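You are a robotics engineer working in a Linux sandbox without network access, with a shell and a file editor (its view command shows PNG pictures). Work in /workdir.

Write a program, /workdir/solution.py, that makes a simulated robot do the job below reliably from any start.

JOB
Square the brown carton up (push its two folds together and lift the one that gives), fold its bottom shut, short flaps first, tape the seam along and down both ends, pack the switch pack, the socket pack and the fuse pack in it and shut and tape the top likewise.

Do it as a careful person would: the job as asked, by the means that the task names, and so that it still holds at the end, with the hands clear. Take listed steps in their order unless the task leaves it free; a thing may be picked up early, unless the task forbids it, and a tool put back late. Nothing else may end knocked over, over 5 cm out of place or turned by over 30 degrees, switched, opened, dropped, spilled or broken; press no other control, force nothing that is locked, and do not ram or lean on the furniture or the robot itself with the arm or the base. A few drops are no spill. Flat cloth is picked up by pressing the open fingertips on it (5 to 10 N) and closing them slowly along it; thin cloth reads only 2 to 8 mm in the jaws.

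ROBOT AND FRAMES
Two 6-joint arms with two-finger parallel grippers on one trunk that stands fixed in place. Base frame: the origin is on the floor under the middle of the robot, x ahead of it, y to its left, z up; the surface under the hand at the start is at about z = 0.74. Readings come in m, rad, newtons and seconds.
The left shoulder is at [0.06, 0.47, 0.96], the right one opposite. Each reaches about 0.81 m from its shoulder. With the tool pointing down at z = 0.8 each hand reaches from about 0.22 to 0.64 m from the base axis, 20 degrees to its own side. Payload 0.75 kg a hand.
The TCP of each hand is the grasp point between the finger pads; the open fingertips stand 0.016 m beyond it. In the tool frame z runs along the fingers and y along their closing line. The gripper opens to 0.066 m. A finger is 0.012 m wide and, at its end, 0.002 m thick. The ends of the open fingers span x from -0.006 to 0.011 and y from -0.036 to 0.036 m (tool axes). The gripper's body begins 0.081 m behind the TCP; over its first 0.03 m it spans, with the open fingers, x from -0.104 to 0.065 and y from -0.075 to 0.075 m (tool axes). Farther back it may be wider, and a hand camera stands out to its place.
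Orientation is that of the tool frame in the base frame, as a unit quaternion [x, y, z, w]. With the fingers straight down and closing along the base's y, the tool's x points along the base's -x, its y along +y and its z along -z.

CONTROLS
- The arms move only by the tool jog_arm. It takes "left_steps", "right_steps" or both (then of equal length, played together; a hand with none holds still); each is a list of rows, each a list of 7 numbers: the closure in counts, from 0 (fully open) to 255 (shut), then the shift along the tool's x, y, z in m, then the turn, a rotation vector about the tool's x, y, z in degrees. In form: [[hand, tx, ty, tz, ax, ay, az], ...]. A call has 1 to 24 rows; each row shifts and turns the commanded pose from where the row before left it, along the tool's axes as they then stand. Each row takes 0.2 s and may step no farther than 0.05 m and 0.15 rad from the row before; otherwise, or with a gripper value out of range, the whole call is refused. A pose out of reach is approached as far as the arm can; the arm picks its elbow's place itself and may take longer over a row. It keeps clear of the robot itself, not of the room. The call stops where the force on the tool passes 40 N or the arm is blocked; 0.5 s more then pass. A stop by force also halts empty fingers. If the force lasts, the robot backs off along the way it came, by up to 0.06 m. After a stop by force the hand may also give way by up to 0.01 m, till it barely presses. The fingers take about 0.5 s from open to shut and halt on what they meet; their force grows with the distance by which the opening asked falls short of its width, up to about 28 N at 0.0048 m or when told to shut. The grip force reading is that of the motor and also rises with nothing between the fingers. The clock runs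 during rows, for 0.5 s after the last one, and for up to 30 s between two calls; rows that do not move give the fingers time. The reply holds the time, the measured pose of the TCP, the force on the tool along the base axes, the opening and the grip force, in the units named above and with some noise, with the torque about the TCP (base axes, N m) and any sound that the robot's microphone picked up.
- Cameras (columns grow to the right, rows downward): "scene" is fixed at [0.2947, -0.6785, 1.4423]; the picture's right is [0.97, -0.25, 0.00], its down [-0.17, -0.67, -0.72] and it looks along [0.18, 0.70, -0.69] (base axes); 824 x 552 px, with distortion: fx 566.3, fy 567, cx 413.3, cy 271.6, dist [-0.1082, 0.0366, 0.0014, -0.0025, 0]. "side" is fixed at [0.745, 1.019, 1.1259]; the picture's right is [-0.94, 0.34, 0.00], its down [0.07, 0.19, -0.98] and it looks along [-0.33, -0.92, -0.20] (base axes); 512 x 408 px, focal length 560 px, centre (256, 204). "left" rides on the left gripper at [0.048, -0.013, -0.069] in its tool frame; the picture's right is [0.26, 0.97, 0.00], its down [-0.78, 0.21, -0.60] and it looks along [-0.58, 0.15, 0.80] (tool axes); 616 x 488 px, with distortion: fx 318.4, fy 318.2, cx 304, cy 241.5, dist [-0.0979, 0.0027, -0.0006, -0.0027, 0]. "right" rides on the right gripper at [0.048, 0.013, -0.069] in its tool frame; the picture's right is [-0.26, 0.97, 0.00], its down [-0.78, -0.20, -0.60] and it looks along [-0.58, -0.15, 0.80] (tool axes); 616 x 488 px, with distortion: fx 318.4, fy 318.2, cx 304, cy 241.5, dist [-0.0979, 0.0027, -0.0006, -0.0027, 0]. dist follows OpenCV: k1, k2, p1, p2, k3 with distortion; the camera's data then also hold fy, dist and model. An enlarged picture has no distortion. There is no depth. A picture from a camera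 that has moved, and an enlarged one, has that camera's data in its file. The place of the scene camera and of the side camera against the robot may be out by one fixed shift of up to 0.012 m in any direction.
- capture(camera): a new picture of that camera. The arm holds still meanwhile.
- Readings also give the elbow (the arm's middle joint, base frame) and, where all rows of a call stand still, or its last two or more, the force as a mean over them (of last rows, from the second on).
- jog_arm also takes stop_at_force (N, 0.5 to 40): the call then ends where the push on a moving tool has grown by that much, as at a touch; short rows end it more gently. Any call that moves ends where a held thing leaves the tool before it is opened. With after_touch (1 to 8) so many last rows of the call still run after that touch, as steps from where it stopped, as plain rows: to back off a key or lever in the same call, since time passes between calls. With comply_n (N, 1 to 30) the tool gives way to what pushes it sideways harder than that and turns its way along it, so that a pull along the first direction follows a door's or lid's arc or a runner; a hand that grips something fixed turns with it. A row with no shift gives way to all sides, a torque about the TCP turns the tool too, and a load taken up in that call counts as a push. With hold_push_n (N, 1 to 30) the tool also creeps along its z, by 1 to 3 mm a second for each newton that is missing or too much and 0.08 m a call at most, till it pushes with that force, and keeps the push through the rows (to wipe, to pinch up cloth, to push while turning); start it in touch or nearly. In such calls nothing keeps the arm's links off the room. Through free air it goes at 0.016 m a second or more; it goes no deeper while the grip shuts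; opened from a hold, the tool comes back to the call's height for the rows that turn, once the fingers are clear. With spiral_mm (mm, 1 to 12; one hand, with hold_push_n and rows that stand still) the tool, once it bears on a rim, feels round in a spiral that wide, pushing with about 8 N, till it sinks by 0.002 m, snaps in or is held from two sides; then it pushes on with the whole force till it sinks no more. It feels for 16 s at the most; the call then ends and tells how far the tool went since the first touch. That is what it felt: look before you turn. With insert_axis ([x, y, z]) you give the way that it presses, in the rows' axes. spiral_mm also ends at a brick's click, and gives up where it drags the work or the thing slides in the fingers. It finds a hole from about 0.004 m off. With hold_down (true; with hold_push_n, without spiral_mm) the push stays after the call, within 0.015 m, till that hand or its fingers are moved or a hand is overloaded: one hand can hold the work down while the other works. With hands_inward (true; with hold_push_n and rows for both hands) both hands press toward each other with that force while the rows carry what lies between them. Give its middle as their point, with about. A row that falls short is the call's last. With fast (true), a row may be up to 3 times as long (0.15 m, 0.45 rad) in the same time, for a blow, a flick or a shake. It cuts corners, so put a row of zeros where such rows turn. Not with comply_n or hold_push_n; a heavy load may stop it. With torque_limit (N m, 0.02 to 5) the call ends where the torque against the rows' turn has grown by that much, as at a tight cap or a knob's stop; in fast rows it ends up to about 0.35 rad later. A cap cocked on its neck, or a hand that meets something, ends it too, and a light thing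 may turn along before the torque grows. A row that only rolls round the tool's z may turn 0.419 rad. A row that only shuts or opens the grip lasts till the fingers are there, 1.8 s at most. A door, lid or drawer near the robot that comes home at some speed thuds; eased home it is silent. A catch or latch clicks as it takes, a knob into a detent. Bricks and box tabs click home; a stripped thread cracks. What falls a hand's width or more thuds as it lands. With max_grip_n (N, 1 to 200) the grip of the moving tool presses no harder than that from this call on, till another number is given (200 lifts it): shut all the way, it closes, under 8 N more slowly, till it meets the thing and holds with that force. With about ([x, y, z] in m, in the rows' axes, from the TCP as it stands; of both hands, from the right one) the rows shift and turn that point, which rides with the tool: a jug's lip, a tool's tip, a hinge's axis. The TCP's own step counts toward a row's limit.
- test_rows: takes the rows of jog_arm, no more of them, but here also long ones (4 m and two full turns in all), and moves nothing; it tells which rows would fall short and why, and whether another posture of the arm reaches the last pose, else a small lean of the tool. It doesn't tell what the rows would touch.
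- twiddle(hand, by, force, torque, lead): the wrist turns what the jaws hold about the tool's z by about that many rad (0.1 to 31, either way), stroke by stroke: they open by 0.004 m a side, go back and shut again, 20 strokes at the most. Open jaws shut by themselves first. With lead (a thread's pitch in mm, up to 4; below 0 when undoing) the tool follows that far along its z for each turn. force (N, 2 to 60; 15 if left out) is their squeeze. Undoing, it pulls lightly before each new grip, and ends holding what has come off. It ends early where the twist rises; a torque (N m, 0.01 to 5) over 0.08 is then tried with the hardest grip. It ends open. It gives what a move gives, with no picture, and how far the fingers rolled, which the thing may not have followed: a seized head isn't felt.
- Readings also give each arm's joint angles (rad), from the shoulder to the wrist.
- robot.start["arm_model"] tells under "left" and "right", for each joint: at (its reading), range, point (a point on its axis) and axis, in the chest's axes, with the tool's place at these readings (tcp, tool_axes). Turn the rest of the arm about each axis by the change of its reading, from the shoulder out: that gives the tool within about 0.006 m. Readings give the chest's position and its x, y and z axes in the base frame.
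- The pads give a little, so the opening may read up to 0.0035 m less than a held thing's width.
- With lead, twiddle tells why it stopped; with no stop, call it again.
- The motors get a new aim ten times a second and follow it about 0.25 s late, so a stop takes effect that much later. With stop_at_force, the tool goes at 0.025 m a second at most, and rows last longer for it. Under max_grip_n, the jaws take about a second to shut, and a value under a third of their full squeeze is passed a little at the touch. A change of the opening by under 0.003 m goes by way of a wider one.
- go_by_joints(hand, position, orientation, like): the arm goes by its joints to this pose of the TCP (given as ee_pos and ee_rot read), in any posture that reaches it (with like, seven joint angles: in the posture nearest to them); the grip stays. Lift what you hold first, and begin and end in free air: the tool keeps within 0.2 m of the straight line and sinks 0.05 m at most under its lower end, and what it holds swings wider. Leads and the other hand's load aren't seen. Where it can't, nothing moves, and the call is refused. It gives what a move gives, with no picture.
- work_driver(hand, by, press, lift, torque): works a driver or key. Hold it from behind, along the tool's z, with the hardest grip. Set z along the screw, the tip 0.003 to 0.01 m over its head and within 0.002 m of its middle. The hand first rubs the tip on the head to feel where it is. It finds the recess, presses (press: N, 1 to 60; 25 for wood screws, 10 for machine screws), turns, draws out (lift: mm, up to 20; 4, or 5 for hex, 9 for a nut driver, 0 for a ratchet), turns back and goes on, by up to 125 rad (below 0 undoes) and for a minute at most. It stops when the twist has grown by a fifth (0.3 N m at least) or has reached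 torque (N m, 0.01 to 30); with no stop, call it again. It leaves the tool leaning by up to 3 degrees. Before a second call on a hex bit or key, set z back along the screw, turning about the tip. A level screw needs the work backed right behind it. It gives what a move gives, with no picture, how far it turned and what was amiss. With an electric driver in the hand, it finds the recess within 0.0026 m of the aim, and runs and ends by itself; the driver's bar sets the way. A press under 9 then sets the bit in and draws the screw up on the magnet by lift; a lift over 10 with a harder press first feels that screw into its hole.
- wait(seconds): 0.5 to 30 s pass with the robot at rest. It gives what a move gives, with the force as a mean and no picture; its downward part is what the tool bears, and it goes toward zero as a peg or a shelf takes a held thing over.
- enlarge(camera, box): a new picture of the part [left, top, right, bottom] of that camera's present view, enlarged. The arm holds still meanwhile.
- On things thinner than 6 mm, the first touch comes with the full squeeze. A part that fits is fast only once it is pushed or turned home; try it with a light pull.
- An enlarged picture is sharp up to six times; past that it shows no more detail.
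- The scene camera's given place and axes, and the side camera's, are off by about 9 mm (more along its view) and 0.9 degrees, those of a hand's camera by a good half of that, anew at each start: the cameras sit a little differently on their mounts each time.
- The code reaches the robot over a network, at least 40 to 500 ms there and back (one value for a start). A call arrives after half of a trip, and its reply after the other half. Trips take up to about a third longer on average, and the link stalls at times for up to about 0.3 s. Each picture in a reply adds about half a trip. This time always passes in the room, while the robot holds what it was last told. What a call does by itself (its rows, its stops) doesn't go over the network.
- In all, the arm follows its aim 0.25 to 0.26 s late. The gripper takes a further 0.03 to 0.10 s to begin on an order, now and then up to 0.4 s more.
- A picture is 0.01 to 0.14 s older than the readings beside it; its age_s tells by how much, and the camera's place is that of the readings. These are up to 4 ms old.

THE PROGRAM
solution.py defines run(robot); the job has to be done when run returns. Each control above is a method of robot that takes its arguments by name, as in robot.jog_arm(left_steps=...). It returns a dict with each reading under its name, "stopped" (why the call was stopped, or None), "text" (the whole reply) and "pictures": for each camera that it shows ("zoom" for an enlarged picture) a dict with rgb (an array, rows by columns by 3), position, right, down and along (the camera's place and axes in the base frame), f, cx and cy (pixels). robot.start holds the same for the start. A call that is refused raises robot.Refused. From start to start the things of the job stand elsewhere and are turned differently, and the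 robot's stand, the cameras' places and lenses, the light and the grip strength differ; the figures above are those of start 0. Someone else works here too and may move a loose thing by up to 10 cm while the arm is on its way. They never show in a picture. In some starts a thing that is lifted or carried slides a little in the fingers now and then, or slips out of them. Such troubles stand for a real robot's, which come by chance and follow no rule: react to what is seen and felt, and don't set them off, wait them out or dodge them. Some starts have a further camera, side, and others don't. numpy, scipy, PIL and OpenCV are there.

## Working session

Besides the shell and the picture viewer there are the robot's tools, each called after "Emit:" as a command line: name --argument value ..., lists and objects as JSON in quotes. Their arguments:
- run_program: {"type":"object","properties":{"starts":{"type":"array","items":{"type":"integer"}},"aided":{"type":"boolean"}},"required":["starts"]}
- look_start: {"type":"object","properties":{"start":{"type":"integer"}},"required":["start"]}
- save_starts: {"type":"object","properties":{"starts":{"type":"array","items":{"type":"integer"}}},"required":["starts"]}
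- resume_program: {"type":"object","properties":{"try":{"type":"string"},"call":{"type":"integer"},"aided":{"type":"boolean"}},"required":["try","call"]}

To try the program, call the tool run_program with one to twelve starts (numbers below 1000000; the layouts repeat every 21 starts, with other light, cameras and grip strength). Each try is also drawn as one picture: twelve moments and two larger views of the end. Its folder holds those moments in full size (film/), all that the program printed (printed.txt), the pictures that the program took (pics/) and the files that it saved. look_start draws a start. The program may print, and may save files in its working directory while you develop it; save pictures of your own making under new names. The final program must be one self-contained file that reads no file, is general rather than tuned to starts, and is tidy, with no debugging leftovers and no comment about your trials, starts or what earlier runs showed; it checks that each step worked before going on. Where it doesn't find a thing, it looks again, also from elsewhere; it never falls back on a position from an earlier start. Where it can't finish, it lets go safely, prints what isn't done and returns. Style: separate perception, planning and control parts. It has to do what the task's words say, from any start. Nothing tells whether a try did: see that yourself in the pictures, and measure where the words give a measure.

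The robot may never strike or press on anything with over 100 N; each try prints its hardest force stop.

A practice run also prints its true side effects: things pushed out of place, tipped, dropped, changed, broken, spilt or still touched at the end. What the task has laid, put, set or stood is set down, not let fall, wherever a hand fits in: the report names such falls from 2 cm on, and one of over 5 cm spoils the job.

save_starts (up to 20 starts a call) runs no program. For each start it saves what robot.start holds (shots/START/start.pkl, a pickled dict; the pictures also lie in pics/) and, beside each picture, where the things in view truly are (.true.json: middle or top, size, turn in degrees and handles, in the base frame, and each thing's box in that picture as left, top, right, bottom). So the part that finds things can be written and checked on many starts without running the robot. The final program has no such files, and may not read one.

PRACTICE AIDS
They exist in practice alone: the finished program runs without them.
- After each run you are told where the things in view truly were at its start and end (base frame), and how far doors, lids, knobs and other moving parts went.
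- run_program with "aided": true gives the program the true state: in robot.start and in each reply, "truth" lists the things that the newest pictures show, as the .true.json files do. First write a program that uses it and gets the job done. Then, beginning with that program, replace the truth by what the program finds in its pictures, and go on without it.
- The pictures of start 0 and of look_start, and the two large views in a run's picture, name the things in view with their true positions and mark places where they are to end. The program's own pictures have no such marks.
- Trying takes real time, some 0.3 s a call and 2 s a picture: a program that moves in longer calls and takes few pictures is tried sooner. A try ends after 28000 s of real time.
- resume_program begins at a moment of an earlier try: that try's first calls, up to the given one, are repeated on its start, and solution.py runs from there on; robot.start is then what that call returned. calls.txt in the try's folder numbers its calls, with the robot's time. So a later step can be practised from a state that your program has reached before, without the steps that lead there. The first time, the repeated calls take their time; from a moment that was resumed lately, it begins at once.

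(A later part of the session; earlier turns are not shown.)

```bash
cd /workdir; cat src/p9_job.py
```

```text
# ======================================================================================
# The job
# ======================================================================================

CLAMPING, PRESSING, DRAGGING, HOLDING = 6, 6, 9, 12    # newtons
BRUSHING = 0.02                                  # a hand may push an open flap aside by this much at the most
CREASING = 8                                     # seconds that a crease is held for it to set

# Try by try: how hard the flat carton's folds are pushed together, and how much wider the right hand is opened for it.
SQUEEZES = ((24, 0.001), (26, 0.003), (28, 0.005), (28, -0.001), (30, 0.002), (30, 0.007), (30, -0.003))


def stage(plans, index, shift=0):
    """The poses of one stage for each hand."""
    return {hand: [(point + shift, tool) for point, tool in plan.stages[index]] for hand, plan in plans.items()}


class Job:
    """The steps of the job. Each looks before it acts, checks its result and tries again if need be."""

    def __init__(self, robot):
        self.scene, self.control = Scene(), Control(robot)
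        self.arms, self.planner = self.control.arms, Planner(self.control, self.scene)
        self.mover = Mover(self.control, self.planner)
        self.eyes = Eyes(self.control, self.mover, self.scene)
        self.work = WORK
        self.way_off = None                      # by which the left hand leaves the carton, while it holds it
        self.set_down = None                     # lays down what a hand holds, if one does

    def steps(self):
        return [("look the table over", self.eyes.survey),
                ("square the carton up", self.square),
                ("stand the carton bottom up", lambda: self.turn_over(-90)),
                ("fold the bottom shut", self.fold_bottom),
                ("tape the bottom", self.tape),
                ("stand the carton on its bottom", lambda: self.turn_over(180)),
                ("open the top flaps wide", self.splay),
                *[(f"pack the {name}", lambda name=name: self.pack(name)) for name in PACK_SIZES],
                ("fold the top shut", self.fold_top),
                ("tape the top", self.tape)]

    # ---------------------------------------------------------------- shared parts

    def best(self, hand, plans, without=(), touch=(), opening=OPEN, least=-0.004):
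        """The best of the plans that leave room, or None."""
        ranked = self.planner.rank(hand, plans, self.scene.boxes(without), opening, touch)
        return next((plan for plan in ranked if plan.room > least), None)

    def both(self, make, without, touch, openings, least=-0.004):
        """The best plans for the two hands together."""
        self.control.opening.update(zip(HANDS, openings))
        boxes = self.scene.boxes(without)
        return self.planner.pair({hand: self.planner.rank(hand, make(self.arms[hand]), boxes, touch=touch)
                                  for hand in HANDS}, least)

    def beside(self, hand, plans, sweep):
        """The plan for holding the carton that best keeps clear of the other arm's postures."""
        def merit(plan):
            apart = min(self.planner.clearance(hand, plan.path, [], touch=("table",), partner=q).min() for q in sweep)
            return plan.score + 3 * min(apart / 0.03, 1)

        plans = self.planner.rank(hand, plans, self.scene.boxes(("carton upper",)), touch=("carton", *PACK_SIZES))
        if not plans:
            raise Failure(f"the {hand} hand cannot hold the carton")
        return max(plans, key=merit)

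    def begin(self, plans):
        self.mover.reach_both({hand: plan.path[0] for hand, plan in plans.items()})

    def begin_alone(self, hand, plan, allowed=None):
        """Bring a hand to the start of its plan, with the other one out of the plan's way."""
        partner = self.control.aim[other(hand)]
        if self.planner.clearance(hand, plan.path, [], touch=("table",), partner=partner).min() < 0.02:
            self.mover.park(other(hand))
        self.mover.reach(hand, plan.path[0], allowed)

    # ---------------------------------------------------------------- making room

    def slide(self, plans):
        """Press on a thing from the hands' places above it, slide it and lift off."""
        follow, down = self.mover.follow, -DRAGGING / len(plans) ** 0.5 * Z
        ways = {hand: plan.stages[2][0][0] - plan.stages[1][0][0] for hand, plan in plans.items()}
        follow(stage(plans, 1, 0.006 * Z), 0.015)
        follow(stage(plans, 1), 0.003, 2, push=dict.fromkeys(plans, down))
        follow(stage(plans, 2), 0.008, 1, push={hand: down - 0.35 * down[2] * way / max(np.linalg.norm(way), 0.02)
                                                for hand, way in ways.items()})
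        follow(stage(plans, 2), push=dict.fromkeys(plans, down / 3))
        follow(stage(plans, 3), 0.008)

    def slides(self, pack, zone):
        """Ways to slide a pack to a better place, the best first: the hand, its plan and the pack there."""
        places, badness = pack_places(self.scene, pack, zone, self.work, self.arms["left"].shoulder)
        moves = places - places[0]
        cost = badness + 0.1 * np.linalg.norm(moves[:, :2], axis=1) + np.abs(moves[:, 2]) / 9000
        useless = badness > max(0.7 * badness[0], badness[0] - 0.015) if zone else alike(places, places[0])
        cost[useless | ~moves.any(1)] = np.inf
        reached = np.array([stretch(places, self.arms[hand].shoulder) < 0.03 for hand in HANDS])
        cost = np.where(reached & reached[:, :1], cost, np.inf)
        for _ in range(40):
            side, index = np.unravel_index(cost.argmin(), cost.shape)
            if np.isinf(cost[side, index]):
                return
            plans = sliding_plans(places[0], places[index], pack.size[2] * Z, pack.size)
            plan = self.best(HANDS[side], plans, touch=(pack.name,), least=0.002)
            if plan is not None:
                yield HANDS[side], plan, Pack(pack.name, *places[index], pack.size)
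            cost[side, alike(places, places[index])] = np.inf

    def slide_pack(self, name, zone, suits=lambda pack: True, or_best=True):
        """Slide a pack to a place that suits or, if there is none, to the best other. Returns whether it could."""
        chosen = None
        for option in itertools.islice(self.slides(self.scene.packs[name], zone), 10):
            if suits(option[2]):
                chosen = option
                break
            chosen = chosen or or_best and option
        if chosen:
            hand, plan, goal = chosen
            self.control.opening[hand] = plan.label
            self.begin_alone(hand, plan)
            self.slide({hand: plan})
            self.eyes.find_pack(goal, hand)
        return bool(chosen)

    def clear(self, zone, gather=False):
        """Slide the packs out of a zone and, if asked, into the left hand's reach."""
        slides = dict.fromkeys(self.scene.packs, 3)
        while True:
            far = {name: stretch(pack.centre, self.arms["left"].shoulder) for name, pack in self.scene.packs.items()}
            relay = [RELAY] if gather and max(far.values()) > 0.03 else []
            zones = {name: zone + (relay if far[name] < 0 else []) for name in sorted(far, key=far.get, reverse=True)}
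            astray = [name for name in zones
                      if pack_gap(self.scene.packs[name], zones[name]) < 0 or gather and far[name] > 0]
            moved = next((name for name in astray if slides[name] and self.slide_pack(name, zones[name])), None)
            if moved is None:
                return
            slides[moved] -= 1

    def make_room(self):
        """Slide the packs and the flat carton till the hands have room at both folds."""
        for attempt in range(4):
            flat = self.scene.carton
            goal = squaring_place(self.scene, self.arms["left"].shoulder) if attempt < 3 else flat
            halfway = replace(flat, x=(flat.x + goal.x) / 2, y=(flat.y + goal.y) / 2, yaw=(flat.yaw + goal.yaw) / 2)
            self.clear(squaring_zone(goal) + [halfway.ground()] + work_zone(self.work), gather=True)
            if is_near(flat, goal, 0.005, 1):
                return
            plans = self.both(lambda arm: shoving_plans(arm, flat, goal), (), ("carton", "table"), (0.03, 0.03))
            self.begin(plans)
            self.slide(plans)
            self.eyes.find_carton(goal, [flat])

    # ---------------------------------------------------------------- squaring and turning

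    def square(self):
        self.work = work_place(self.scene)
        for force, wider in SQUEEZES:
            if self.scene.carton.corner < 10:
                self.make_room()
            before = self.scene.carton
            force = min(force, strongest_squeeze(vec(before.x, before.y, before.yaw), self.arms["left"].shoulder))
            opened = self.push_folds(force if before.corner < 10 else 6, wider)
            expected = with_corner(before, 92, SQUARING_SLIDE * (before.corner < 10)) if opened else before
            carton = self.eyes.find_carton(expected, [before, with_corner(before, 55)])
            if abs(carton.corner - 90) < 9:
                return
        raise Failure("the carton does not stay square")

    def push_folds(self, force, wider):
        """Open the carton past square and hold it there. Returns whether it gave."""
        control, mover, carton = self.control, self.mover, self.scene.carton
        plans = self.both(lambda arm: squaring_plans(arm, carton), ("carton",), ("table",),
                          (SQUARING_OPENINGS["left"], SQUARING_OPENINGS["right"] + wider), -0.014)
        left_down = {"left": -4 * Z}
        down = {**left_down, "right": -4 * Z * (carton.corner < 10)}
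        above, beside, touching, seated = ({hand: [plan.stages[index][k]] for hand, plan in plans.items()}
                                           for index, k in ((1, 0), (1, 1), (2, 0), (2, 1)))

        def span(pose=control.pose):
            return np.linalg.norm(pose("left")[0] - pose("right")[0])

        self.begin(plans)
        mover.follow(above, 0.015)
        mover.follow(beside, 0.003, 1, push=left_down)
        stopped = (mover.follow(touching, 0.002, push=left_down, squeeze=3)
                   or mover.follow(seated, hold=2, push=down, squeeze=4) or span() < span(control.aimed) - 0.008
                   or mover.follow(seated, hold=3, push=down, squeeze=force))
        flat = span()
        stopped = (stopped or mover.follow({"right": plans["right"].stages[3]}, 0.003, squeeze=force)
                   or mover.follow(stage(plans, 4), 0.005, push=left_down, squeeze=min(force, 10)))
        if stopped or carton.corner < 10 and flat - span() < 0.005:
            mover.follow(above, 0.005)
            mover.follow(stage(plans, 0), 0.015)
            return False
        if not mover.follow(stage(plans, 5), 0.005, squeeze=4):
            mover.follow(stage(plans, 6), 0.006)
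        mover.shift("left", 0.1 * Z - 0.04 * carton.axes[:, 0])
        for _ in range(8):
            if (control.pose("right")[0][2] < OVER_SQUARE or control.shortfall("right")[2] < -0.013
                    or mover.shift("right", -0.006 * Z, 0.003)):
                break
        control.wait(CREASING)
        mover.shift("right", 0.13 * Z + 0.06 * carton.axes[:, 0], 0.01)
        return True

    def turn_over(self, roll):
        """Roll the carton about its length between both hands and set it down at the work place."""
        def turned(carton):
            if roll == 180:
                return replace(self.work, upper=carton.lower, lower=carton.upper), (180, -180)
            return replace(self.work, upper=carton.upper, lower=carton.lower, corner=carton.corner), (roll,)

        self.clear(work_zone(self.work))
        if roll == 180:
            self.work = packing_place(self.work)
            self.set_straight(lambda carton: self.carrying(carton, *turned(carton)))
        goal, rolls = turned(self.scene.carton)
        self.carry(goal, rolls)
        self.eyes.find_carton(goal)
        self.set_straight(self.in_place)

    def in_place(self, carton):
        return is_near(carton, self.work, 0.025, 8) and abs(carton.corner - 90) < 10

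    def set_straight(self, suits):
        """Bring the standing carton to the work place, unless it suits as it stands."""
        for _ in range(2):
            carton = self.scene.carton
            if suits(carton):
                return
            goal = replace(self.work, upper=carton.upper, lower=carton.lower)
            self.carry(goal, (0,))
            self.eyes.find_carton(goal, [carton])

    def carrying(self, carton, goal, rolls):
        """The best plans for taking the carton to the goal with one of the rolls, or None."""
        options = []
        for roll in rolls:
            try:
                options.append(self.both(lambda arm: turning_plans(arm, carton, goal, roll), ("carton",), (),
                                         (0, OPEN), -0.008))
            except Failure:
                continue
        return max(options, key=lambda plans: sum(plan.score for plan in plans.values()), default=None)

    def flank(self, goal, rolls):
        """Bring the hands down beside the carton's ends. Returns their plans for carrying it."""
        for _ in range(3):
            plans = self.carrying(self.scene.carton, goal, rolls)
            if plans is None:
                break
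            self.begin(plans)
            if not self.mover.follow(stage(plans, 1)):
                return plans
            self.mover.follow(stage(plans, 0))
            self.eyes.find_carton(self.scene.carton)
        raise Failure("the hands cannot carry the carton")

    def carry(self, goal, rolls):
        plans, follow = self.flank(goal, rolls), self.mover.follow
        follow(stage(plans, 2), 0.004)
        follow(stage(plans, 2), hold=4, squeeze=CLAMPING)
        follow(stage(plans, 3), 0.02, squeeze=CLAMPING)
        follow(stage(plans, 4), 0.006, squeeze=CLAMPING)
        self.scene.carton = goal
        follow(stage(plans, 5), 0.005)
        follow(stage(plans, 6))

    # ---------------------------------------------------------------- flaps

    def push_flaps(self, plans):
        """Swing the flaps from the hands' places above them. Returns the plans that got through."""
        self.mover.follow(stage(plans, 1), 0.012)
        if self.mover.insist(stage(plans, 2)):
            return plans
        self.mover.follow({hand: plan.stages[1] + plan.stages[0] for hand, plan in plans.items()}, 0.015)
        return {}

    def push_together(self, plans):
        self.begin(plans)
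        return self.push_flaps(plans)

    def push_in_turn(self, plans):
        """The right hand holds its short flap down till the far long flap lies on it, and then folds the near one."""
        follow, carton = self.mover.follow, self.scene.carton
        hold = self.beside("right", pressing_plans(self.arms["right"], carton), plans["left"].path)
< truncated lines 289-311 >
...6) if long and goal > 0 else angle
                 for k, angle in enumerate(carton.upper)]
        return self.eyes.find_carton(replace(carton, upper=tuple(upper)), [carton]).upper

    def fold_bottom(self):
        for _ in range(4):
            flaps = self.swing(False, 158, 88)
            if min(flaps[:2]) > 76 and min(self.swing(True, 94, 53, 5)[2:]) > 40:
                return
        raise Failure("the bottom flaps do not stay folded")

    def splay(self):
        for name, pack in self.scene.packs.items():
            if pack_gap(pack, [self.scene.carton.ground()]) < 0.1 and not self.packable(pack, BRUSHING):
                self.slide_pack(name, [], self.packable, or_best=False)
        for long, goal, rest, enough in ((False, -105, -60, -45), (True, -34, -18, -11)):
            for _ in range(2):
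                if max(self.swing(long, goal, rest, 6)[2 * long:2 * long + 2]) < enough:
                    break

    def fold_top(self):
        """The packs keep the short flaps from being creased, so they are held till a long one lies on them."""
        flaps = self.scene.carton.upper
        for _ in range(5):
            if min(flaps[:2]) < 30 and max(flaps[2:]) > 8:
                flaps = self.swing(True, -34, -18, 6)
            if min(flaps[:2]) < 45:
                flaps = self.swing(False, 104, 60)
            if min(flaps[:2]) >= 30 and flaps[3] < 20:
                flaps = self.tuck()
            if min(flaps[:2]) >= 30 and flaps[3] >= 8:
                flaps = self.swing(True, 94, 53, 5, in_turn=True)
                if min(flaps[2:]) > 35:
                    return
        raise Failure("the top flaps do not stay folded")

    def tuck(self):
        """Hold both short flaps down and draw the far long flap over them. Returns where the flaps come to rest."""
        carton, follow = self.scene.carton, self.mover.follow
        plans = self.both(lambda arm: tucking_plans(arm, carton), [f"carton upper flap {k}" for k in (0, 1, 3)],
                          ("carton", *PACK_SIZES), (0, OPEN), -0.015)
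        self.begin(plans)
        follow(stage(plans, 1), 0.012)
        follow(stage(plans, 2), 0.006)
        for pose, (_, opening) in zip(plans["right"].stages[3], TUCKING):
            self.control.opening["right"] = opening
            follow({"right": [pose]}, 0.005, push={"right": -PRESSING * Z})
        self.control.wait(CREASING)
        self.control.opening["right"] = OPEN
        follow(stage(plans, 4), 0.012)
        return self.eyes.find_carton(replace(carton, upper=(84, 82, carton.upper[2], 24)), [carton]).upper

    # ---------------------------------------------------------------- packing

    def packing_plans(self, pack, brushing=0.008):
        """The best grip for which the left hand can both pick the pack up and put it in, with its plan.

        The hand may brush the open flaps aside by as much as is given.
        """
        best, slots = None, pack_slots(self.scene, pack)
        for grip, cost in pack_grips(pack):
            pick = self.best("left", picking_plans(pack, grip), (pack.name,), ("table",), least=0)
            place = pick and self.placing(pack, slots, grip, brushing)
            if place and (best is None or pick.score + place.score - cost > best[0]):
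                best = pick.score + place.score - cost, grip, pick
        return best and best[1:]

    def packable(self, pack, brushing=0.008):
        """Whether the pack can be put in from where it lies, once the flaps are splayed and its turn has come."""
        scene, carton, packs, order = self.scene, self.scene.carton, self.scene.packs, list(PACK_SIZES)
        scene.carton = replace(carton, upper=SPLAYED_FLAPS)
        scene.packs = {name: packs[name] for name in order[order.index(pack.name):]}
        found = self.packing_plans(pack, brushing)
        scene.carton, scene.packs = carton, packs
        return found is not None

    def placing(self, pack, slots, grip, brushing=BRUSHING):
        plans = [placing_plan(self.scene.carton, slot, grip) for slot in slots]
        return self.best("left", plans, (pack.name,), (*PACK_SIZES, "table", "carton lower"), pack.size[1], -brushing)

    def pack(self, name):
        for attempt in range(8):
            pack = self.eyes.find_pack(self.scene.packs[name], nearer_hand(self.arms, self.scene.packs[name].centre))
            if is_inside(self.scene.carton, pack):
                return
            found = self.packing_plans(pack) or attempt and self.packing_plans(pack, BRUSHING)
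            if not found:
                self.slide_pack(name, [], self.packing_plans)
                continue
            try:
                self.put_in(pack, *found)
            except Slip:
                self.release("left")
        raise Failure(f"the {name} is not in the carton")

    def take_up(self, hand, plan, width, force):
        """Shut the hand on a thing. Returns whether it has it; if not, the hand has gone up again."""
        self.control.grip(hand, 0, max_grip_n=force)
        if abs(self.control.width(hand) - width) < 0.005:
            return True
        self.control.grip(hand, OPEN)
        self.mover.follow({hand: plan.stages[0]})
        return False

    def release(self, hand, opening=OPEN):
        self.arms[hand].held, self.arms[hand].load, self.set_down = np.zeros((0, 4)), (0.0, np.zeros(3)), None
        self.control.grip(hand, opening)

    def lay_back(self, hand, plan, index, allowed=None):
        """Put what the hand holds back where the plan's stage of that index took it."""
        if not self.mover.try_reach(hand, plan.path[-1], allowed):
            self.begin_alone(hand, plan, allowed)
        self.control.settle(hand)
        (point, tool), = plan.stages[index]
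        self.mover.follow({hand: [(point + 0.025 * Z, tool)]}, 0.015)
        self.mover.follow({hand: [(point, tool)]}, 0.005)
        self.release(hand)
        self.mover.follow({hand: plan.stages[0]}, 0.015)

    def put_in(self, pack, grip, pick):
        control, mover, scene, eyes = self.control, self.mover, self.scene, self.eyes
        control.opening["left"] = OPEN
        self.begin_alone("left", pick)
        mover.follow({"left": pick.stages[1]}, 0.008)
        if not self.take_up("left", pick, pack.size[1], 200):
            return
        self.arms["left"].held, self.set_down = grip.spheres(pack.spheres()), lambda: self.lay_back("left", pick, 1)
        del scene.packs[pack.name]
        try:
            mover.follow({"left": pick.stages[2]}, 0.01)
            control.check_hold("left", pack.size[1])
            place = self.placing(pack, pack_slots(scene, pack), grip)
            self.begin_alone("left", place)
            control.check_hold("left", pack.size[1])
            views = eyes.look(["right"], scene.carton.at(0, 0, 0.1), 0.33, 35)
            body = [Box(pack.name, np.zeros(3), np.eye(3), np.array(pack.size) / 2)]
            grip = eyes.find_held("left", grip, body, pack.name, [*views, eyes.take("left")]) or grip
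            eyes.find_carton(scene.carton, hands=["right"], views=views)
            slot = min(pack_slots(scene, pack), key=lambda own: abs(wrap(own.yaw - place.label.yaw)))
            place, pack = placing_plan(scene.carton, slot, grip), slot
            mover.follow({"left": place.stages[0] + place.stages[1]}, 0.008)
            mover.follow({"left": place.stages[2]}, 0.004)
        finally:
            scene.packs[pack.name] = pack
        self.release("left", pack.size[1] + 0.007)
        mover.follow({"left": place.stages[3]}, 0.012)

    # ---------------------------------------------------------------- taping

    def tape(self):
        """Run strips till one is whole, and leave the gun where it was taken from."""
        def suits(carton):
            return self.in_place(carton) and self.taping(replace(carton, yaw=carton.yaw - 2))

        if not suits(self.scene.carton):
            self.work = work_place(self.scene)
            self.set_straight(suits)
        home, rips, taped, tracks = None, 0, False, list(TRACKS)
        for _ in range(10):
            gun = self.eyes.find_gun()
            if (taped or not tracks) and is_near(gun, home, 0.03, 18) and not gun.on_edge:
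                break
            plan = self.grasp_gun()
            home = home or self.scene.gun
            try:
                self.lift_gun(plan, home)
                if tracks and not taped:
                    rips += self.lay_tape(tracks[0])
                    taped, tracks = rips >= END_RIPS - 1, tracks[1:]
                self.set_down()
            except Slip:
                self.release("right")
                self.scene.gun = home
        carton = self.eyes.find_carton(self.scene.carton, [replace(self.scene.carton, upper=(87, 87, 52, 52))])
        if not taped or min(carton.upper[2:]) < 70:
            raise Failure("the tape does not run over the whole seam")
        self.scene.carton = replace(carton, upper=SHUT_FLAPS)

    def taping(self, carton):
        return self.best("right", [taping_plan(carton, GUN_GRIP)], ("carton", "gun", *PACK_SIZES), ("table",),
                         HANDLE_WIDTH, -0.02)

    def gun_level(self, path):
        """Whether the gun never hangs with its upper side down on the path, which it would slip from."""
        return (self.arms["right"].pose(path)[1] @ GUN_SLANT.T)[:, 2, 2].min() > -0.25

    def tip_gun(self):
        """Lay the gun, which has fallen on edge, on its side again."""
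        goal = tipped(self.scene.gun)
        plan = self.best("right", tipping_plans(self.scene.gun), ("gun",), opening=0)
        if plan is None or self.scene.on_table(goal.centre + goal.axes @ ROLL) < 0.015:
            raise Failure("the fallen tape gun cannot be laid flat")
        self.control.opening["right"] = 0
        self.begin_alone("right", plan)
        self.mover.follow({"right": plan.stages[1]}, 0.012)
        self.mover.follow({"right": plan.stages[2]}, 0.003)
        self.mover.follow({"right": plan.stages[3]})
        self.scene.gun = goal
        self.eyes.find_gun()

    def grasp_gun(self):
        for _ in range(5):
            if self.scene.gun.on_edge:
                self.tip_gun()
                continue
            plan = self.best("right", gun_plans(self.scene.gun), ("gun handle",), ("table",), least=-0.012)
            if plan is None:
                break
            self.control.opening["right"] = OPEN
            self.begin_alone("right", plan)
            self.mover.follow({"right": plan.stages[1]})
            self.mover.follow({"right": plan.stages[2]}, 0.008)
            if self.take_up("right", plan, HANDLE_WIDTH, 200):
                return plan
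            self.eyes.find_gun()
        raise Failure("the tape gun cannot be picked up")

    def lift_gun(self, plan, home):
        def put_back():
            self.lay_back("right", back, 2, self.gun_level)
            self.scene.gun = home

        arm = self.arms["right"]
        back = self.best("right", gun_plans(home), ("gun",), ("table",), least=-0.012) or plan
        arm.held, arm.load = GUN_GRIP.spheres(GUN_SPHERES), (GUN_MASS, GUN_GRIP.in_tool(GUN_BALANCE))
        self.scene.gun, self.set_down = None, put_back
        self.mover.follow({"right": plan.stages[3]}, 0.012)
        self.control.check_hold("right", HANDLE_WIDTH)

    def hold_carton(self, astride, gun_plan):
        """The left hand presses on the shut flaps, clear of the gun's way."""
        self.control.opening["left"] = OPEN if astride else 0
        sweep = self.planner.along({"right": [pose for poses in gun_plan.stages for pose in poses]}, 0.02)["right"]
        plan = self.beside("left", holding_plans(self.arms["left"], self.scene.carton, astride), sweep)
        push = HOLDING * (0.25 * astride * self.scene.carton.axes[:, 0] - Z)
        self.mover.reach("left", plan.path[0])
        self.mover.follow({"left": plan.stages[1]}, 0.012)
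        self.mover.follow({"left": plan.stages[1]}, hold=3, push={"left": push})
        self.way_off = plan.stages[2]

    def let_go_of_carton(self):
        if self.way_off:
            self.mover.follow({"left": self.way_off}, 0.01)
            self.mover.park("left")
        self.way_off = None

    def lay_tape(self, track):
        """Bring the gun to the seam, see how it sits and run a strip. Returns what `run_strip` does."""
        scene, eyes, views = self.scene, self.eyes, []
        plan = self.taping(scene.carton)
        if plan is None:
            raise Failure("the gun cannot reach the seam")
        self.begin_alone("right", plan, self.gun_level)
        self.control.check_hold("right", HANDLE_WIDTH)
        for slope, bearing in ((25, 178), (45, 210)):
            views += eyes.look(["left"], scene.carton.at(0.12, 0, SHUT + 0.07), 0.36, slope,
                               side=heading(scene.carton.yaw + bearing))
        grip = eyes.find_held("right", GUN_GRIP, GUN_PARTS, "gun", views) or GUN_GRIP
        roller = Roller(self.mover, eyes.find_carton(scene.carton, hands=["left"], views=views), grip, *track)
        self.hold_carton(True, taping_plan(scene.carton, grip, ("up", "held")))
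        try:
            return self.run_strip(roller)
        except Snag:
            roller.lift_off()
            return 0
        finally:
            self.let_go_of_carton()

    def run_strip(self, roller):
        """Up one end, along the seam and down the other end. Returns how often the unbroken tape ripped on that one."""
        roller.roll(TAPING["beside"], step=0.015)
        roller.ascend(TAPING["up"])
        top = roller.climb(TAPING["over"]) + roller.roll(TAPING["on"] + TAPING["held"], Z)
        if top.count("rip") < 2:
            raise Snag("the tape does not take")
        self.scene.carton = replace(self.scene.carton, upper=SHUT_FLAPS)
        self.let_go_of_carton()
        top += roller.roll(TAPING["along"], Z) + roller.roll(TAPING["last"])
        self.hold_carton(False, taping_plan(roller.carton, roller.grip, ("round", "down", "cut")))
        top += roller.roll(TAPING["round"])
        last = roller.descend(TAPING["down"])
        roller.roll(TAPING["cut"], step=0.006)
        return 0 if "snap" in top else unbroken(last)

    # ---------------------------------------------------------------- ending

    def withdraw(self):
        """Lay down what is held and take both hands clear."""
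        try:
            if self.set_down is not None:
                self.set_down()
        finally:
            for hand in HANDS:
                self.mover.park(hand)


def run(robot):
    job = Job(robot)
    steps = job.steps()
    try:
        while steps:
            steps[0][1]()
            steps.pop(0)
    except (Failure, robot.Refused) as trouble:
        print(f"Stopped: {trouble}. Not done: {'; '.join(name for name, _ in steps)}.")
    try:
        job.withdraw()
    except (Failure, robot.Refused) as trouble:
        print(f"The hands could not be cleared: {trouble}.")
```

```bash
cd /workdir; sed -n 395,468p src/p5_moves.py; cat dev/rl.sh; dev/rl.sh 082_start59 | tail -70
```

```text
    x, y, _ = gun.centre - 0.09 * gun.axes[:, 2]
    return Gun(x, y, gun.yaw - 18)


def tipping_plans(gun):
    """The shut fingers push the top of the roll. Stages: above, beside, pushing, away."""
    top, side = gun.centre + gun.axes @ ROLL + 0.042 * Z, gun.axes[:, 2]
    places = (top + 0.055 * side + 0.07 * Z, top + 0.045 * side, top - 0.03 * side, top + 0.08 * Z)
    return [Plan([[(place, frame(pointing((-side, lean)), gun.axes[:, 0]) @ turn(Z, roll))] for place in places],
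                 abs(lean - 20) / 50) for lean in (0, 10, 20, 30) for roll in range(0, 360, 45)]


END_RIPS = 3                                     # tape that covers an end is heard to rip off its roll this often

# Try by try: how far beside the seam the roller is aimed, and how much lower it begins.
TRACKS = ((-0.004, 0), (-0.004, 0.008), (-0.009, 0.002), (0.001, 0.004))

# The roller's way: along the seam, over the shut flaps, and the gun's pitch. It is told into the
# card by as much as makes the soft arm press.
TAPING = {"ready": [(0.16, 0.03, 85)],
          "beside": [(0.147, -0.049, 87)] * 2,
          "up": [(0.106, -0.049, 88), (0.097, -0.049, 90), (0.098, -0.043, 89), (0.098, -0.035, 88),
                 (0.098, -0.022, 87), (0.098, -0.011, 86)],
          "over": [(0.094, 0.002, 85), (0.096, 0.011, 85), (0.098, 0.018, 85)],
          "on": [(0.097, 0.005, 83), (0.082, 0.003, 77)],
          "held": [(0.068, 0.003, 72), (0.05, 0.002, 70), (0.028, 0.002, 70)],
          "along": [(0, 0.001, 65), (-0.03, 0, 60), (-0.06, -0.001, 52), (-0.09, -0.002, 45)],
          "last": [(-0.107, -0.002, 42)],
          "round": [(-0.121, 0, 40), (-0.14, -0.007, 37)],
          "down": [(-0.112, -0.007, 36), *[(-0.105, height / 1000, 35) for height in range(-7, -48, -5)]],
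          "cut": [(-0.126, -0.046, 60), (-0.16, -0.04, 62), (-0.165, 0.07, 66)]}


def taping_pose(carton, grip, along, height, pitch):
    axes = carton.axes @ turn(Y, pitch) @ turn(X, 90)
    return grip.on(carton.at(along, 0, SHUT + height) - axes @ ROLLER, axes)


def taping_plan(carton, grip, stages=tuple(TAPING)):
    return Plan([[taping_pose(carton, grip, *step) for step in TAPING[name]] for name in stages])


def holding_plans(arm, carton, astride):
    """The left hand holds the carton down: astride the seam at its end, or beside the tape in its middle.

    Stages: above, pressing, away.
    """
    u, w, _ = carton.axes.T
    if astride:
        options = [(carton.at(-0.075, 0, SHUT), frame(pointing((u, 48)), w) @ turn(Z, roll)) for roll in (0, 180)]
    else:
        options = [(carton.at(along, 0.055, SHUT), frame(pointing((u, lean), (-w, 60 - lean)), u) @ turn(Z, roll))
                   for along in (0.02, 0.04) for lean in (35, 22) for roll in range(0, 360, 45)]
    plans = []
    for point, tool in options:
        tool = arm.within_reach(point - 0.02 * Z, tool)
        plans.append(Plan([[(point + 0.075 * Z, tool)], [(point - 0.003 * Z, tool)],
                           [(point + 0.02 * Z, tool), (point + 0.06 * Z - 0.07 * tool[:, 2], tool)]]))
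    return plans


# ======================================================================================
# Control: the tape gun's roller
# ======================================================================================

SPRING_BACK = 0.01                               # so much of the gun's giving is undone when it stops pressing


def unbroken(sounds):
    """How often the tape rips off its roll before it snaps."""
    return list(itertools.takewhile(lambda sound: sound != "snap", sounds)).count("rip")


class Roller:
#!/bin/bash
# roller log of a run: goal, believed place, true place, pitch, give, aside, sounds
grep -h "roller\|run_strip\|see held\|SNAG\|strip " /workdir/runs/$1*/log.txt | python3 -c "
import sys,re
h=''
for l in sys.stdin:
    if 'run_strip' in l and 'jog_' in l: m=re.search(r'R\d+\(.*?\) F(\(.*?\))',l); h+=(' F'+m[1] if m else '')+(' '+l.split('heard:')[1].strip() if 'heard:' in l else '')
    elif 'roller' in l: print(re.sub(r'axle\(.*?\) ','',l.strip()[7:]).replace('0.','.'),h); h=''
    else: print(l.strip()[:120])
"
(-.126, -.046, 60) (-130 -1 -46)  give (-13 0 -5) aside -4  F(-0 16 -1) snap
(-.16, -.04, 62) (-161 -4 -38)  give (-13 0 -5) aside -4  F(0 -9 -6)
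(-.165, .07, 66) (-164 -2 73)  give (-13 0 -5) aside -5  F(-3 -15 -14)
strip |rrr|r|rrr|rrrrrrr|r|||r|||||r||||s (-13 0 -5) lateral 0 0
280 see held n2 q[] 0s (-2 1 1)(0 -0 0)
303 see held n2 q[0.49] 0s (0 1 0)(-0 -5 1)
340 see held n2 q[0.76] 0s (-1 1 -1)(0 0 -0)
452 see held n2 q[] 0s (2 0 -3)(1 11 1)
(.147, -.049, 87) (147 -3 -48)  give (0 0 0) aside -5  F(0 -0 -2)
(.147, -.049, 87) (148 -5 -49)  give (0 0 0) aside -4  F(7 4 -5)
(.106, -.049, 88) (126 -5 -50)  give (1 0 0) aside -3  F(14 4 -4)
(.097, -.049, 90) (126 -5 -48)  give (7 0 0) aside -1  F(-7 -7 -6) rip F(12 1 -4)
(.098, -.043, 89) (126 -4 -45)  give (8 0 0) aside -1  F(6 -2 -8)
(.098, -.035, 88) (126 -4 -38)  give (8 0 0) aside -1  F(6 -3 -10) rip
(.098, -.022, 87) (126 -4 -25)  give (8 0 0) aside -1  F(7 -2 -9)
(.098, -.011, 86) (126 -3 -12)  give (9 0 0) aside -1  F(9 -1 -7) rip
(.094, .002, 85) (110 -0 6)  give (0 0 0) aside -4  F(4 -2 -7) rip
(.096, .011, 85) (101 -4 11)  give (0 0 0) aside -5  F(1 -0 -8)
(.098, .018, 85) (99 -3 18)  give (0 0 0) aside -5  F(0 1 -9)
(.097, .005, 83) (97 1 12)  give (0 0 2) aside -8  F(10 6 1)
(.082, .003, 77) (86 -2 12)  give (0 0 2) aside -10  F(8 6 2) rip
(.068, .003, 72) (72 -5 12)  give (0 0 2) aside -9  F(8 8 3) rip
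(.05, .002, 70) (59 -3 12)  give (0 0 2) aside -10  F(-1 -4 4)
(.028, .002, 70) (33 -3 12)  give (0 0 2) aside -11  F(-3 -8 -1) rip
(0, .001, 65) (4 -3 12)  give (0 0 2) aside -11  F(-2 -8 0) rip
(-.03, 0, 60) (-24 -4 12)  give (0 0 2) aside -11  F(-1 -8 0) rip, rip
(-.06, -.001, 52) (-53 -5 12)  give (0 0 3) aside -10  F(0 -10 -0) rip
(-.09, -.002, 45) (-82 -5 12)  give (0 0 3) aside -10  F(1 -11 -1) rip, rip
(-.107, -.002, 42) (-99 -3 13)  give (0 0 3) aside -10  F(2 -13 0) rip
485 t1199 go_b hold_carton:2605<run_strip L0(431 -36 920) F(1 -2 2) w0
(-.121, 0, 40) (-129 -6 8)  give (0 0 3) aside -8  F(2 -15 -5)
(-.14, -.007, 37) (-150 -5 2)  give (0 0 3) aside -7  F(4 -18 -6)
e roller does not get round the corner |rrr|r|rrr|rrrrrr|r| (-150 -5 2) (0 0 3) 
514 see held n2 q[] 0s (2 0 -3)(0 10 1)
(.147, -.049, 87) (148 -1 -48)  give (0 0 8) aside -6  F(0 -2 -1)
(.147, -.049, 87) (148 -5 -52)  give (0 0 8) aside -5  F(11 6 -4)
(.106, -.049, 88) (126 -7 -52)  give (2 0 8) aside -3  F(14 3 -4)
(.097, -.049, 90) (126 -5 -49)  give (8 0 8) aside -1  F(-5 -6 -6) rip F(13 1 -4)
(.098, -.043, 89) (126 -5 -46)  give (10 0 8) aside -1  F(5 -4 -10)
(.098, -.035, 88) (126 -4 -39)  give (10 0 8) aside -1  F(6 -2 -10) snap, rip
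(.098, -.022, 87) (126 -4 -24)  give (10 0 8) aside -1  F(6 -1 -9) rip
(.098, -.011, 86) (126 -4 -14)  give (11 0 8) aside -1  F(6 -4 -10)
(.098, -.011, 86) (126 -5 -14)  give (10 0 4) aside -1  F(7 -2 -10) rip
(.094, .002, 85) (115 -3 1)  give (0 0 4) aside -1  F(5 -1 -9)
(.096, .011, 85) (110 -2 11)  give (0 0 4) aside -2  F(2 -1 -9)
(.098, .018, 85) (102 -3 15)  give (0 0 4) aside -3  F(1 1 -8)
(.097, .005, 83) (99 3 12)  give (0 0 1) aside -9  F(8 5 4) rip
(.082, .003, 77) (86 -0 12)  give (0 0 2) aside -11  F(8 6 3) rip
(.068, .003, 72) (72 -5 12)  give (0 0 2) aside -11  F(6 6 2) rip
(.05, .002, 70) (58 -5 12)  give (0 0 2) aside -10  F(-3 -8 3)
(.028, .002, 70) (35 -3 12)  give (0 0 2) aside -11  F(-3 -8 -2) rip, rip
(0, .001, 65) (6 -3 12)  give (0 0 2) aside -12  F(-2 -8 1) rip
(-.03, 0, 60) (-23 -3 12)  give (0 0 2) aside -12  F(-1 -7 1) rip, rip
(-.06, -.001, 52) (-53 -6 12)  give (0 0 3) aside -11  F(-0 -11 0) rip
(-.09, -.002, 45) (-83 -4 12)  give (0 0 4) aside -11  F(0 -11 1) rip, rip
(-.107, -.002, 42) (-100 -4 12)  give (0 0 4) aside -11  F(2 -13 -0) rip
546 t1344 go_b hold_carton:2605<run_strip L0(432 -37 920) F(0 -2 3) w0
(-.121, 0, 40) (-122 -9 4)  give (0 0 4) aside -8  F(2 -15 -5)
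(-.14, -.007, 37) (-139 -9 -6)  give (0 0 4) aside -5  F(2 -17 -5)
(-.112, -.007, 36) (-126 -6 -14)  give (-5 0 1) aside -1  F(-4 19 -5) F(-5 20 -6)
(-.105, -.007, 35) (-126 -3 -15)  give (-7 0 -0) aside -2  F(-6 19 -5) rip
(-.105, -.012, 35) (-126 -4 -19)  give (-10 0 -1) aside -2  F(-5 19 -5) rip
(-.105, -.017, 35) (-126 -4 -24)  give (-11 0 -2) aside -2  F(-7 19 -6)
(-.105, -.022, 35) (-126 -3 -28)  give (-12 0 -3) aside -2  F(-4 4 -4)
(-.105, -.027, 35) (-126 -5 -33)  give (-14 0 -3) aside -2  F(-5 9 -2)
(-.105, -.032, 35) (-126 -4 -37)  give (-14 0 -4) aside -2  F(-5 7 -1) rip
(-.126, -.046, 60) (-130 -1 -48)  give (-14 0 -4) aside -5  F(-1 14 -4) snap
(-.16, -.04, 62) (-160 -4 -39)  give (-14 0 -4) aside -4  F(-1 -13 -6)
(-.165, .07, 66) (-164 -3 71)  give (-14 0 -4) aside -5  F(-2 -15 -11)
strip |rsrr|r||rrrrr|rrrrrr|r|||r|r||||r|s (-14 0 -4) lateral 0 0
```

```bash
cd /workdir; cat src/p3_control.py; grep -n "class Mover" -A140 src/p4_planning.py
```

```text
# ======================================================================================
# Control
# ======================================================================================

FRICTION_LAG = vec(0.0045, 0.011, 0.009, 0.003, 0.003, 0.005)    # rad that each joint trails its aim
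SOFTNESS = np.array([[0, 0.0026, 0.003, 0.014, 0.014, 0],        # rad that it gives for each N m of gravity
                     [0.0115, 0.0055, 0.004, 0.02, 0.011, 0.02]])    # and of a push
ROWS_PER_CALL = 24


class Control:
    """Plays joint paths as jog rows, with friction, gravity and the wanted push fed forward."""

    def __init__(self, robot):
        self.robot = robot
        self.arms = {hand: Arm(hand) for hand in HANDS}
        self.reading = robot.start
        self.sounds = []
        self.aim, self.command, self.trend, self.push = {}, {}, {}, {}
        self.opening = {hand: OPEN for hand in HANDS}
        self.adrift = set(HANDS)                 # hands whose commanded pose is not known exactly
        for hand in HANDS:
            self.take_over(hand)

    def note(self, reply):
        if "left_ee_pos" in reply:
            self.reading = reply
        for line in reply.get("text", "").splitlines():
            if "heard:" in line:
                self.sounds += [sound.strip() for sound in line.split("heard:")[1].split(",")]
        return reply

    def measured(self, hand):
        """Joint angles now; they are worked out from the tool's pose, which is read more finely."""
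        read = np.delete(self.reading[hand + "_joint angles"], 2)
        tool = Rotation.from_quat(self.reading[hand + "_ee_rot"]).as_matrix()
        fine = self.arms[hand].read_joints(np.array(self.reading[hand + "_ee_pos"]), tool, read[4] < 0)
        return fine if np.abs(fine - read).max() < 0.015 else read

    def take_over(self, hand):
        """Go on from where the hand is."""
        self.aim[hand] = self.measured(hand)
        self.command[hand] = self.arms[hand].read_pose(self.aim[hand])
        self.trend[hand], self.push[hand] = np.zeros(6), np.zeros(3)

    def pose(self, hand):
        return self.arms[hand].pose(self.measured(hand))

    def aimed(self, hand):
        return self.arms[hand].pose(self.aim[hand])

    def shortfall(self, hand):
        """From the fingertips to where they are told to be."""
        return self.aimed(hand)[0] - self.pose(hand)[0]

    def width(self, hand):
        return self.reading[hand + "_grip_width"]

    def check_hold(self, hand, width):
        if abs(self.width(hand) - width) > 0.008:
            raise Slip(f"the {hand} hand lost what it held")

    def feed_forward(self, hand, q, trend, push):
        arm = self.arms[hand]
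        ahead = q + FRICTION_LAG * trend - (SOFTNESS * arm.torques(q, push)).sum(0)
        return arm.read_pose(np.clip(ahead, JOINT_RANGE[:, 0] + 0.002, JOINT_RANGE[:, 1] - 0.002))

    def rows(self, hand, path, pushes):
        """Jog rows for a joint path, each with the state that it leaves. A new push sets in over the first rows."""
        closure = round(255 * (1 - self.opening[hand] / OPEN))
        last, trend, (point, tool) = self.aim[hand], self.trend[hand], self.command[hand]
        out = []
        for k, q in enumerate(path):
            trend = np.clip(trend + (q - last) / 0.0007, -1, 1)
            last, force = q, pushes[k] + (self.push[hand] - pushes[0]) * max(0, 1 - (k + 1) / min(len(path), 4))
            goal, goal_tool = self.feed_forward(hand, q, trend, force)
            shift, twist = tool.T @ (goal - point), to_rotvec(tool.T @ goal_tool)
            shift *= min(1, 0.049 / max(np.linalg.norm(shift), 1e-9))
            twist *= min(1, 0.149 / max(np.linalg.norm(twist), 1e-9))
            point, tool = point + tool @ shift, tool @ from_rotvec(twist)
            out.append(([closure, *shift.tolist(), *np.degrees(twist).tolist()], (q, trend, force, (point, tool))))
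        return out

    def play(self, paths, hold=0, push=None, squeeze=0, **options):
        """Play the hands' joint paths together. Returns why the move was stopped, or None.

        The fingertips push with the forces in `push`, and toward each other with `squeeze`.
        """
        count = max(len(path) for path in paths.values()) + hold
        paths = {hand: np.array([*path, *[path[-1]] * (count - len(path))]) for hand, path in paths.items()}
        pushes = {hand: np.zeros((count, 3)) + (push or {}).get(hand, 0) for hand in paths}
        if squeeze:
            tips = {hand: self.arms[hand].pose(paths.get(hand, self.aim[hand]))[0] for hand in HANDS}
            pushes = {hand: own + squeeze * unit(tips[other(hand)] - tips[hand]) for hand, own in pushes.items()}
        rows = {hand: self.rows(hand, path, pushes[hand]) for hand, path in paths.items()}
        for first in range(0, count, ROWS_PER_CALL):
            parts = {hand: own[first:first + ROWS_PER_CALL] for hand, own in rows.items()}
            steps = {hand + "_steps": [row for row, _ in part] for hand, part in parts.items()}
            stopped = self.note(self.robot.jog_arm(**steps, **options))["stopped"]
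            for hand, part in parts.items():
                self.aim[hand], self.trend[hand], self.push[hand], self.command[hand] = part[-1][1]
            if stopped or any(np.linalg.norm(self.shortfall(hand)) > 0.085 for hand in parts):
                for hand in HANDS:
                    self.take_over(hand)
                self.adrift = set(HANDS)
                return stopped or "an arm fell short"
        return None

    def settle(self, hand, tolerance=0.004):
        """In free air: put the hand on its aim by its joints if it has come to rest off it."""
        q = self.aim[hand]
        askew = np.linalg.norm(to_rotvec(self.pose(hand)[1].T @ self.aimed(hand)[1]))
        if hand not in self.adrift and np.linalg.norm(self.shortfall(hand)) < tolerance and askew < 0.025:
            return
        trend = np.clip((q - self.measured(hand)) / 0.003, -1, 1)
        point, tool = self.feed_forward(hand, q, trend, np.zeros(3))
        try:
            self.note(self.robot.go_by_joints(hand=hand, position=point.tolist(), like=np.insert(q, 2, 0).tolist(),
                                              orientation=Rotation.from_matrix(tool).as_quat().tolist()))
        except self.robot.Refused:
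            self.take_over(hand)
            return
        self.command[hand], self.trend[hand] = (point, tool), trend
        self.adrift.discard(hand)

    def grip(self, hand, opening, **options):
        self.opening[hand] = opening
        return self.play({hand: [self.aim[hand]]}, **options)

    def wait(self, seconds):
        self.note(self.robot.wait(seconds=seconds))

    def capture(self, hand):
        return self.note(self.robot.capture(camera=hand))["pictures"][hand]
193:class Mover:
194-    """Carries out planned moves."""
195-
196-    def __init__(self, control, planner):
197-        self.control, self.planner, self.arms = control, planner, control.arms
198-
199-    def follow(self, ways, step=0.02, hold=0, **options):
200-        """Move the hands straight through their poses. Returns why they stopped, or None."""
201-        return self.control.play(self.planner.along(ways, step), hold, **options)
202-
203-    def insist(self, ways, limit=0.025):
204-        """Follow the poses one by one, leading each hand by what the load holds it back.
205-
206-        Returns whether the hands got through.
207-        """
208-        lead = {hand: np.zeros(3) for hand in ways}
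209-        for poses in zip(*ways.values()):
210-            goals = dict(zip(ways, poses))
211-            if self.follow({hand: [(point + lead[hand], tool)] for hand, (point, tool) in goals.items()}, 0.01):
212-                return False
213-            for hand, (point, _) in goals.items():
214-                if np.linalg.norm(point - self.control.pose(hand)[0]) > 0.035:
215-                    return False
216-                behind = self.control.shortfall(hand)
217-                lead[hand] = 0.8 * behind * min(1, limit / max(np.linalg.norm(behind), 1e-6))
218-        return True
219-
220-    def shift(self, hand, by, step=0.02, **options):
221-        point, tool = self.control.aimed(hand)
222-        return self.follow({hand: [(point + by, tool)]}, step, **options)
223-
224-    def try_reach(self, hand, goal, allowed=None, hold=0):
225-        """Bring a hand to a posture through free air. Returns whether it got there."""
226-        for _ in range(3):
227-            path = self.planner.transit(hand, goal, allowed)
228-            if path is None:
229-                break
230-            stopped = self.control.play({hand: path}, hold)
231-            if stopped and "left the tool" in stopped:
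232-                if len(self.arms[hand].held):
233-                    raise Slip(f"the {hand} hand lost what it held")
234-            elif stopped:
235-                self.shift(hand, 0.03 * Z)
236-            elif np.abs(self.control.measured(hand) - goal).max() < 0.15:
237-                return True
238-            else:
239-                self.control.take_over(hand)
240-                self.control.adrift.add(hand)
241-        return False
242-
243-    def reach(self, hand, goal, allowed=None):
244-        """Put a hand exactly into a posture, parking the other one if it is in the way."""
245-        if not self.try_reach(hand, goal, allowed):
246-            if not len(self.arms[other(hand)].held):
247-                self.park(other(hand))
248-            if not self.try_reach(hand, goal, allowed):
249-                raise Failure(f"the {hand} hand finds no free way")
250-        self.control.settle(hand)
251-
252-    def reach_both(self, goals):
253-        """Bring both hands to their postures, first the one whose goal the other does not block."""
254-        def blocked(hand):
255-            return self.planner.clearance(hand, goals[hand], [], touch=("table",),
256-                                          partner=self.control.aim[other(hand)]) < 0.03
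257-        order = sorted(HANDS, key=blocked)
258-        if blocked(order[0]):
259-            self.park(order[1])
260-        for hand in order:
261-            self.reach(hand, goals[hand])
262-        if np.abs(self.control.aim[order[0]] - goals[order[0]]).max() > 0.05:
263-            self.reach(order[0], goals[order[0]])
264-
265-    def park(self, hand):
266-        """Take a hand up to its own side, away from the table."""
267-        now = self.control.aim[hand]
268-        goal = vec(0.25, -0.35, 1.75, np.clip(now[3], -0.6, 0.6), math.copysign(0.8, now[4]), now[5])
269-        path = self.planner.transit(hand, goal)
270-        if path is not None:
271-            self.control.play({hand: path})
```

```bash
cd /workdir; grep -nE "^(48[0-9]|49[0-2]|54[2-9]|55[0-2]) " runs/082_start59/log.txt | cut -c1-200; echo; grep -n "SNAG" runs/082_start60/log.txt | cut -c1-200
```

```text
585:480 t1185 jog_ run_strip:2647<lay_tape R13(233 42 1001) F(1 -11 -1) w22 heard: rip, rip
587:481 t1187 jog_ run_strip:2647<lay_tape R7(214 58 995) F(2 -13 0) w22 heard: rip
589:482 t1192 jog_ hold_carton:2605<run_strip L24(576 126 1200) F(-7 3 -3) w0
590:483 t1193 jog_ shift:858<hold_carton L2(577 126 1205) F(-2 -1 -2) w0
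591:484 t1198 jog_ hold_carton:2605<run_strip L17(436 -43 937) F(-7 9 -1) w0
592:485 t1199 go_b hold_carton:2605<run_strip L0(431 -36 920) F(1 -2 2) w0
593:486 t1201 jog_ hold_carton:2606<run_strip L7(433 -36 847) F(-0 0 7) w0
594:487 t1203 jog_ hold_carton:2607<run_strip L4(433 -37 846) F(-6 5 20) w0
595:488 t1205 jog_ run_strip:2649<lay_tape R7(189 73 992) F(2 -15 -5) w22
597:489 t1207 jog_ run_strip:2649<lay_tape R8(167 91 979) F(4 -18 -6) w22
600:490 t1209 jog_ shift:858<lay_tape R6(147 106 1002) F(3 -19 -7) w22
601:491 t1211 jog_ shift:858<lay_tape R10(147 104 1044) F(1 -5 -4) w22
602:492 t1215 jog_ let_go_of_carton:2612<lay_tape L14(417 7 957) F(6 -8 -2) w0
675:542 t1332 jog_ run_strip:2647<lay_tape R13(233 44 1000) F(0 -11 1) w22 heard: rip, rip
677:543 t1335 jog_ run_strip:2647<lay_tape R7(215 58 994) F(2 -13 -0) w22 heard: rip
679:544 t1342 jog_ hold_carton:2605<run_strip L24(453 -26 958) F(-8 8 -1) w0
680:545 t1342 jog_ hold_carton:2605<run_strip L1(433 -39 930) F(-8 8 -2) w0
681:546 t1344 go_b hold_carton:2605<run_strip L0(432 -37 920) F(0 -2 3) w0
682:547 t1346 jog_ hold_carton:2606<run_strip L7(433 -37 847) F(-1 0 6) w0
683:548 t1348 jog_ hold_carton:2607<run_strip L4(433 -37 846) F(-5 6 18) w0
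684:549 t1349 jog_ run_strip:2649<lay_tape R5(193 71 984) F(2 -15 -5) w22
686:550 t1352 jog_ run_strip:2649<lay_tape R8(175 87 969) F(2 -17 -5) w22
688:551 t1354 jog_ run_strip:2650<lay_tape R9(188 78 961) F(-4 19 -5) w22
689:552 t1356 jog_ run_strip:2650<lay_tape R2(189 78 962) F(-5 20 -6) w22

547:  SNAG the carton is not felt where it was seen  (126 -5 11) (52 0 0) 
```

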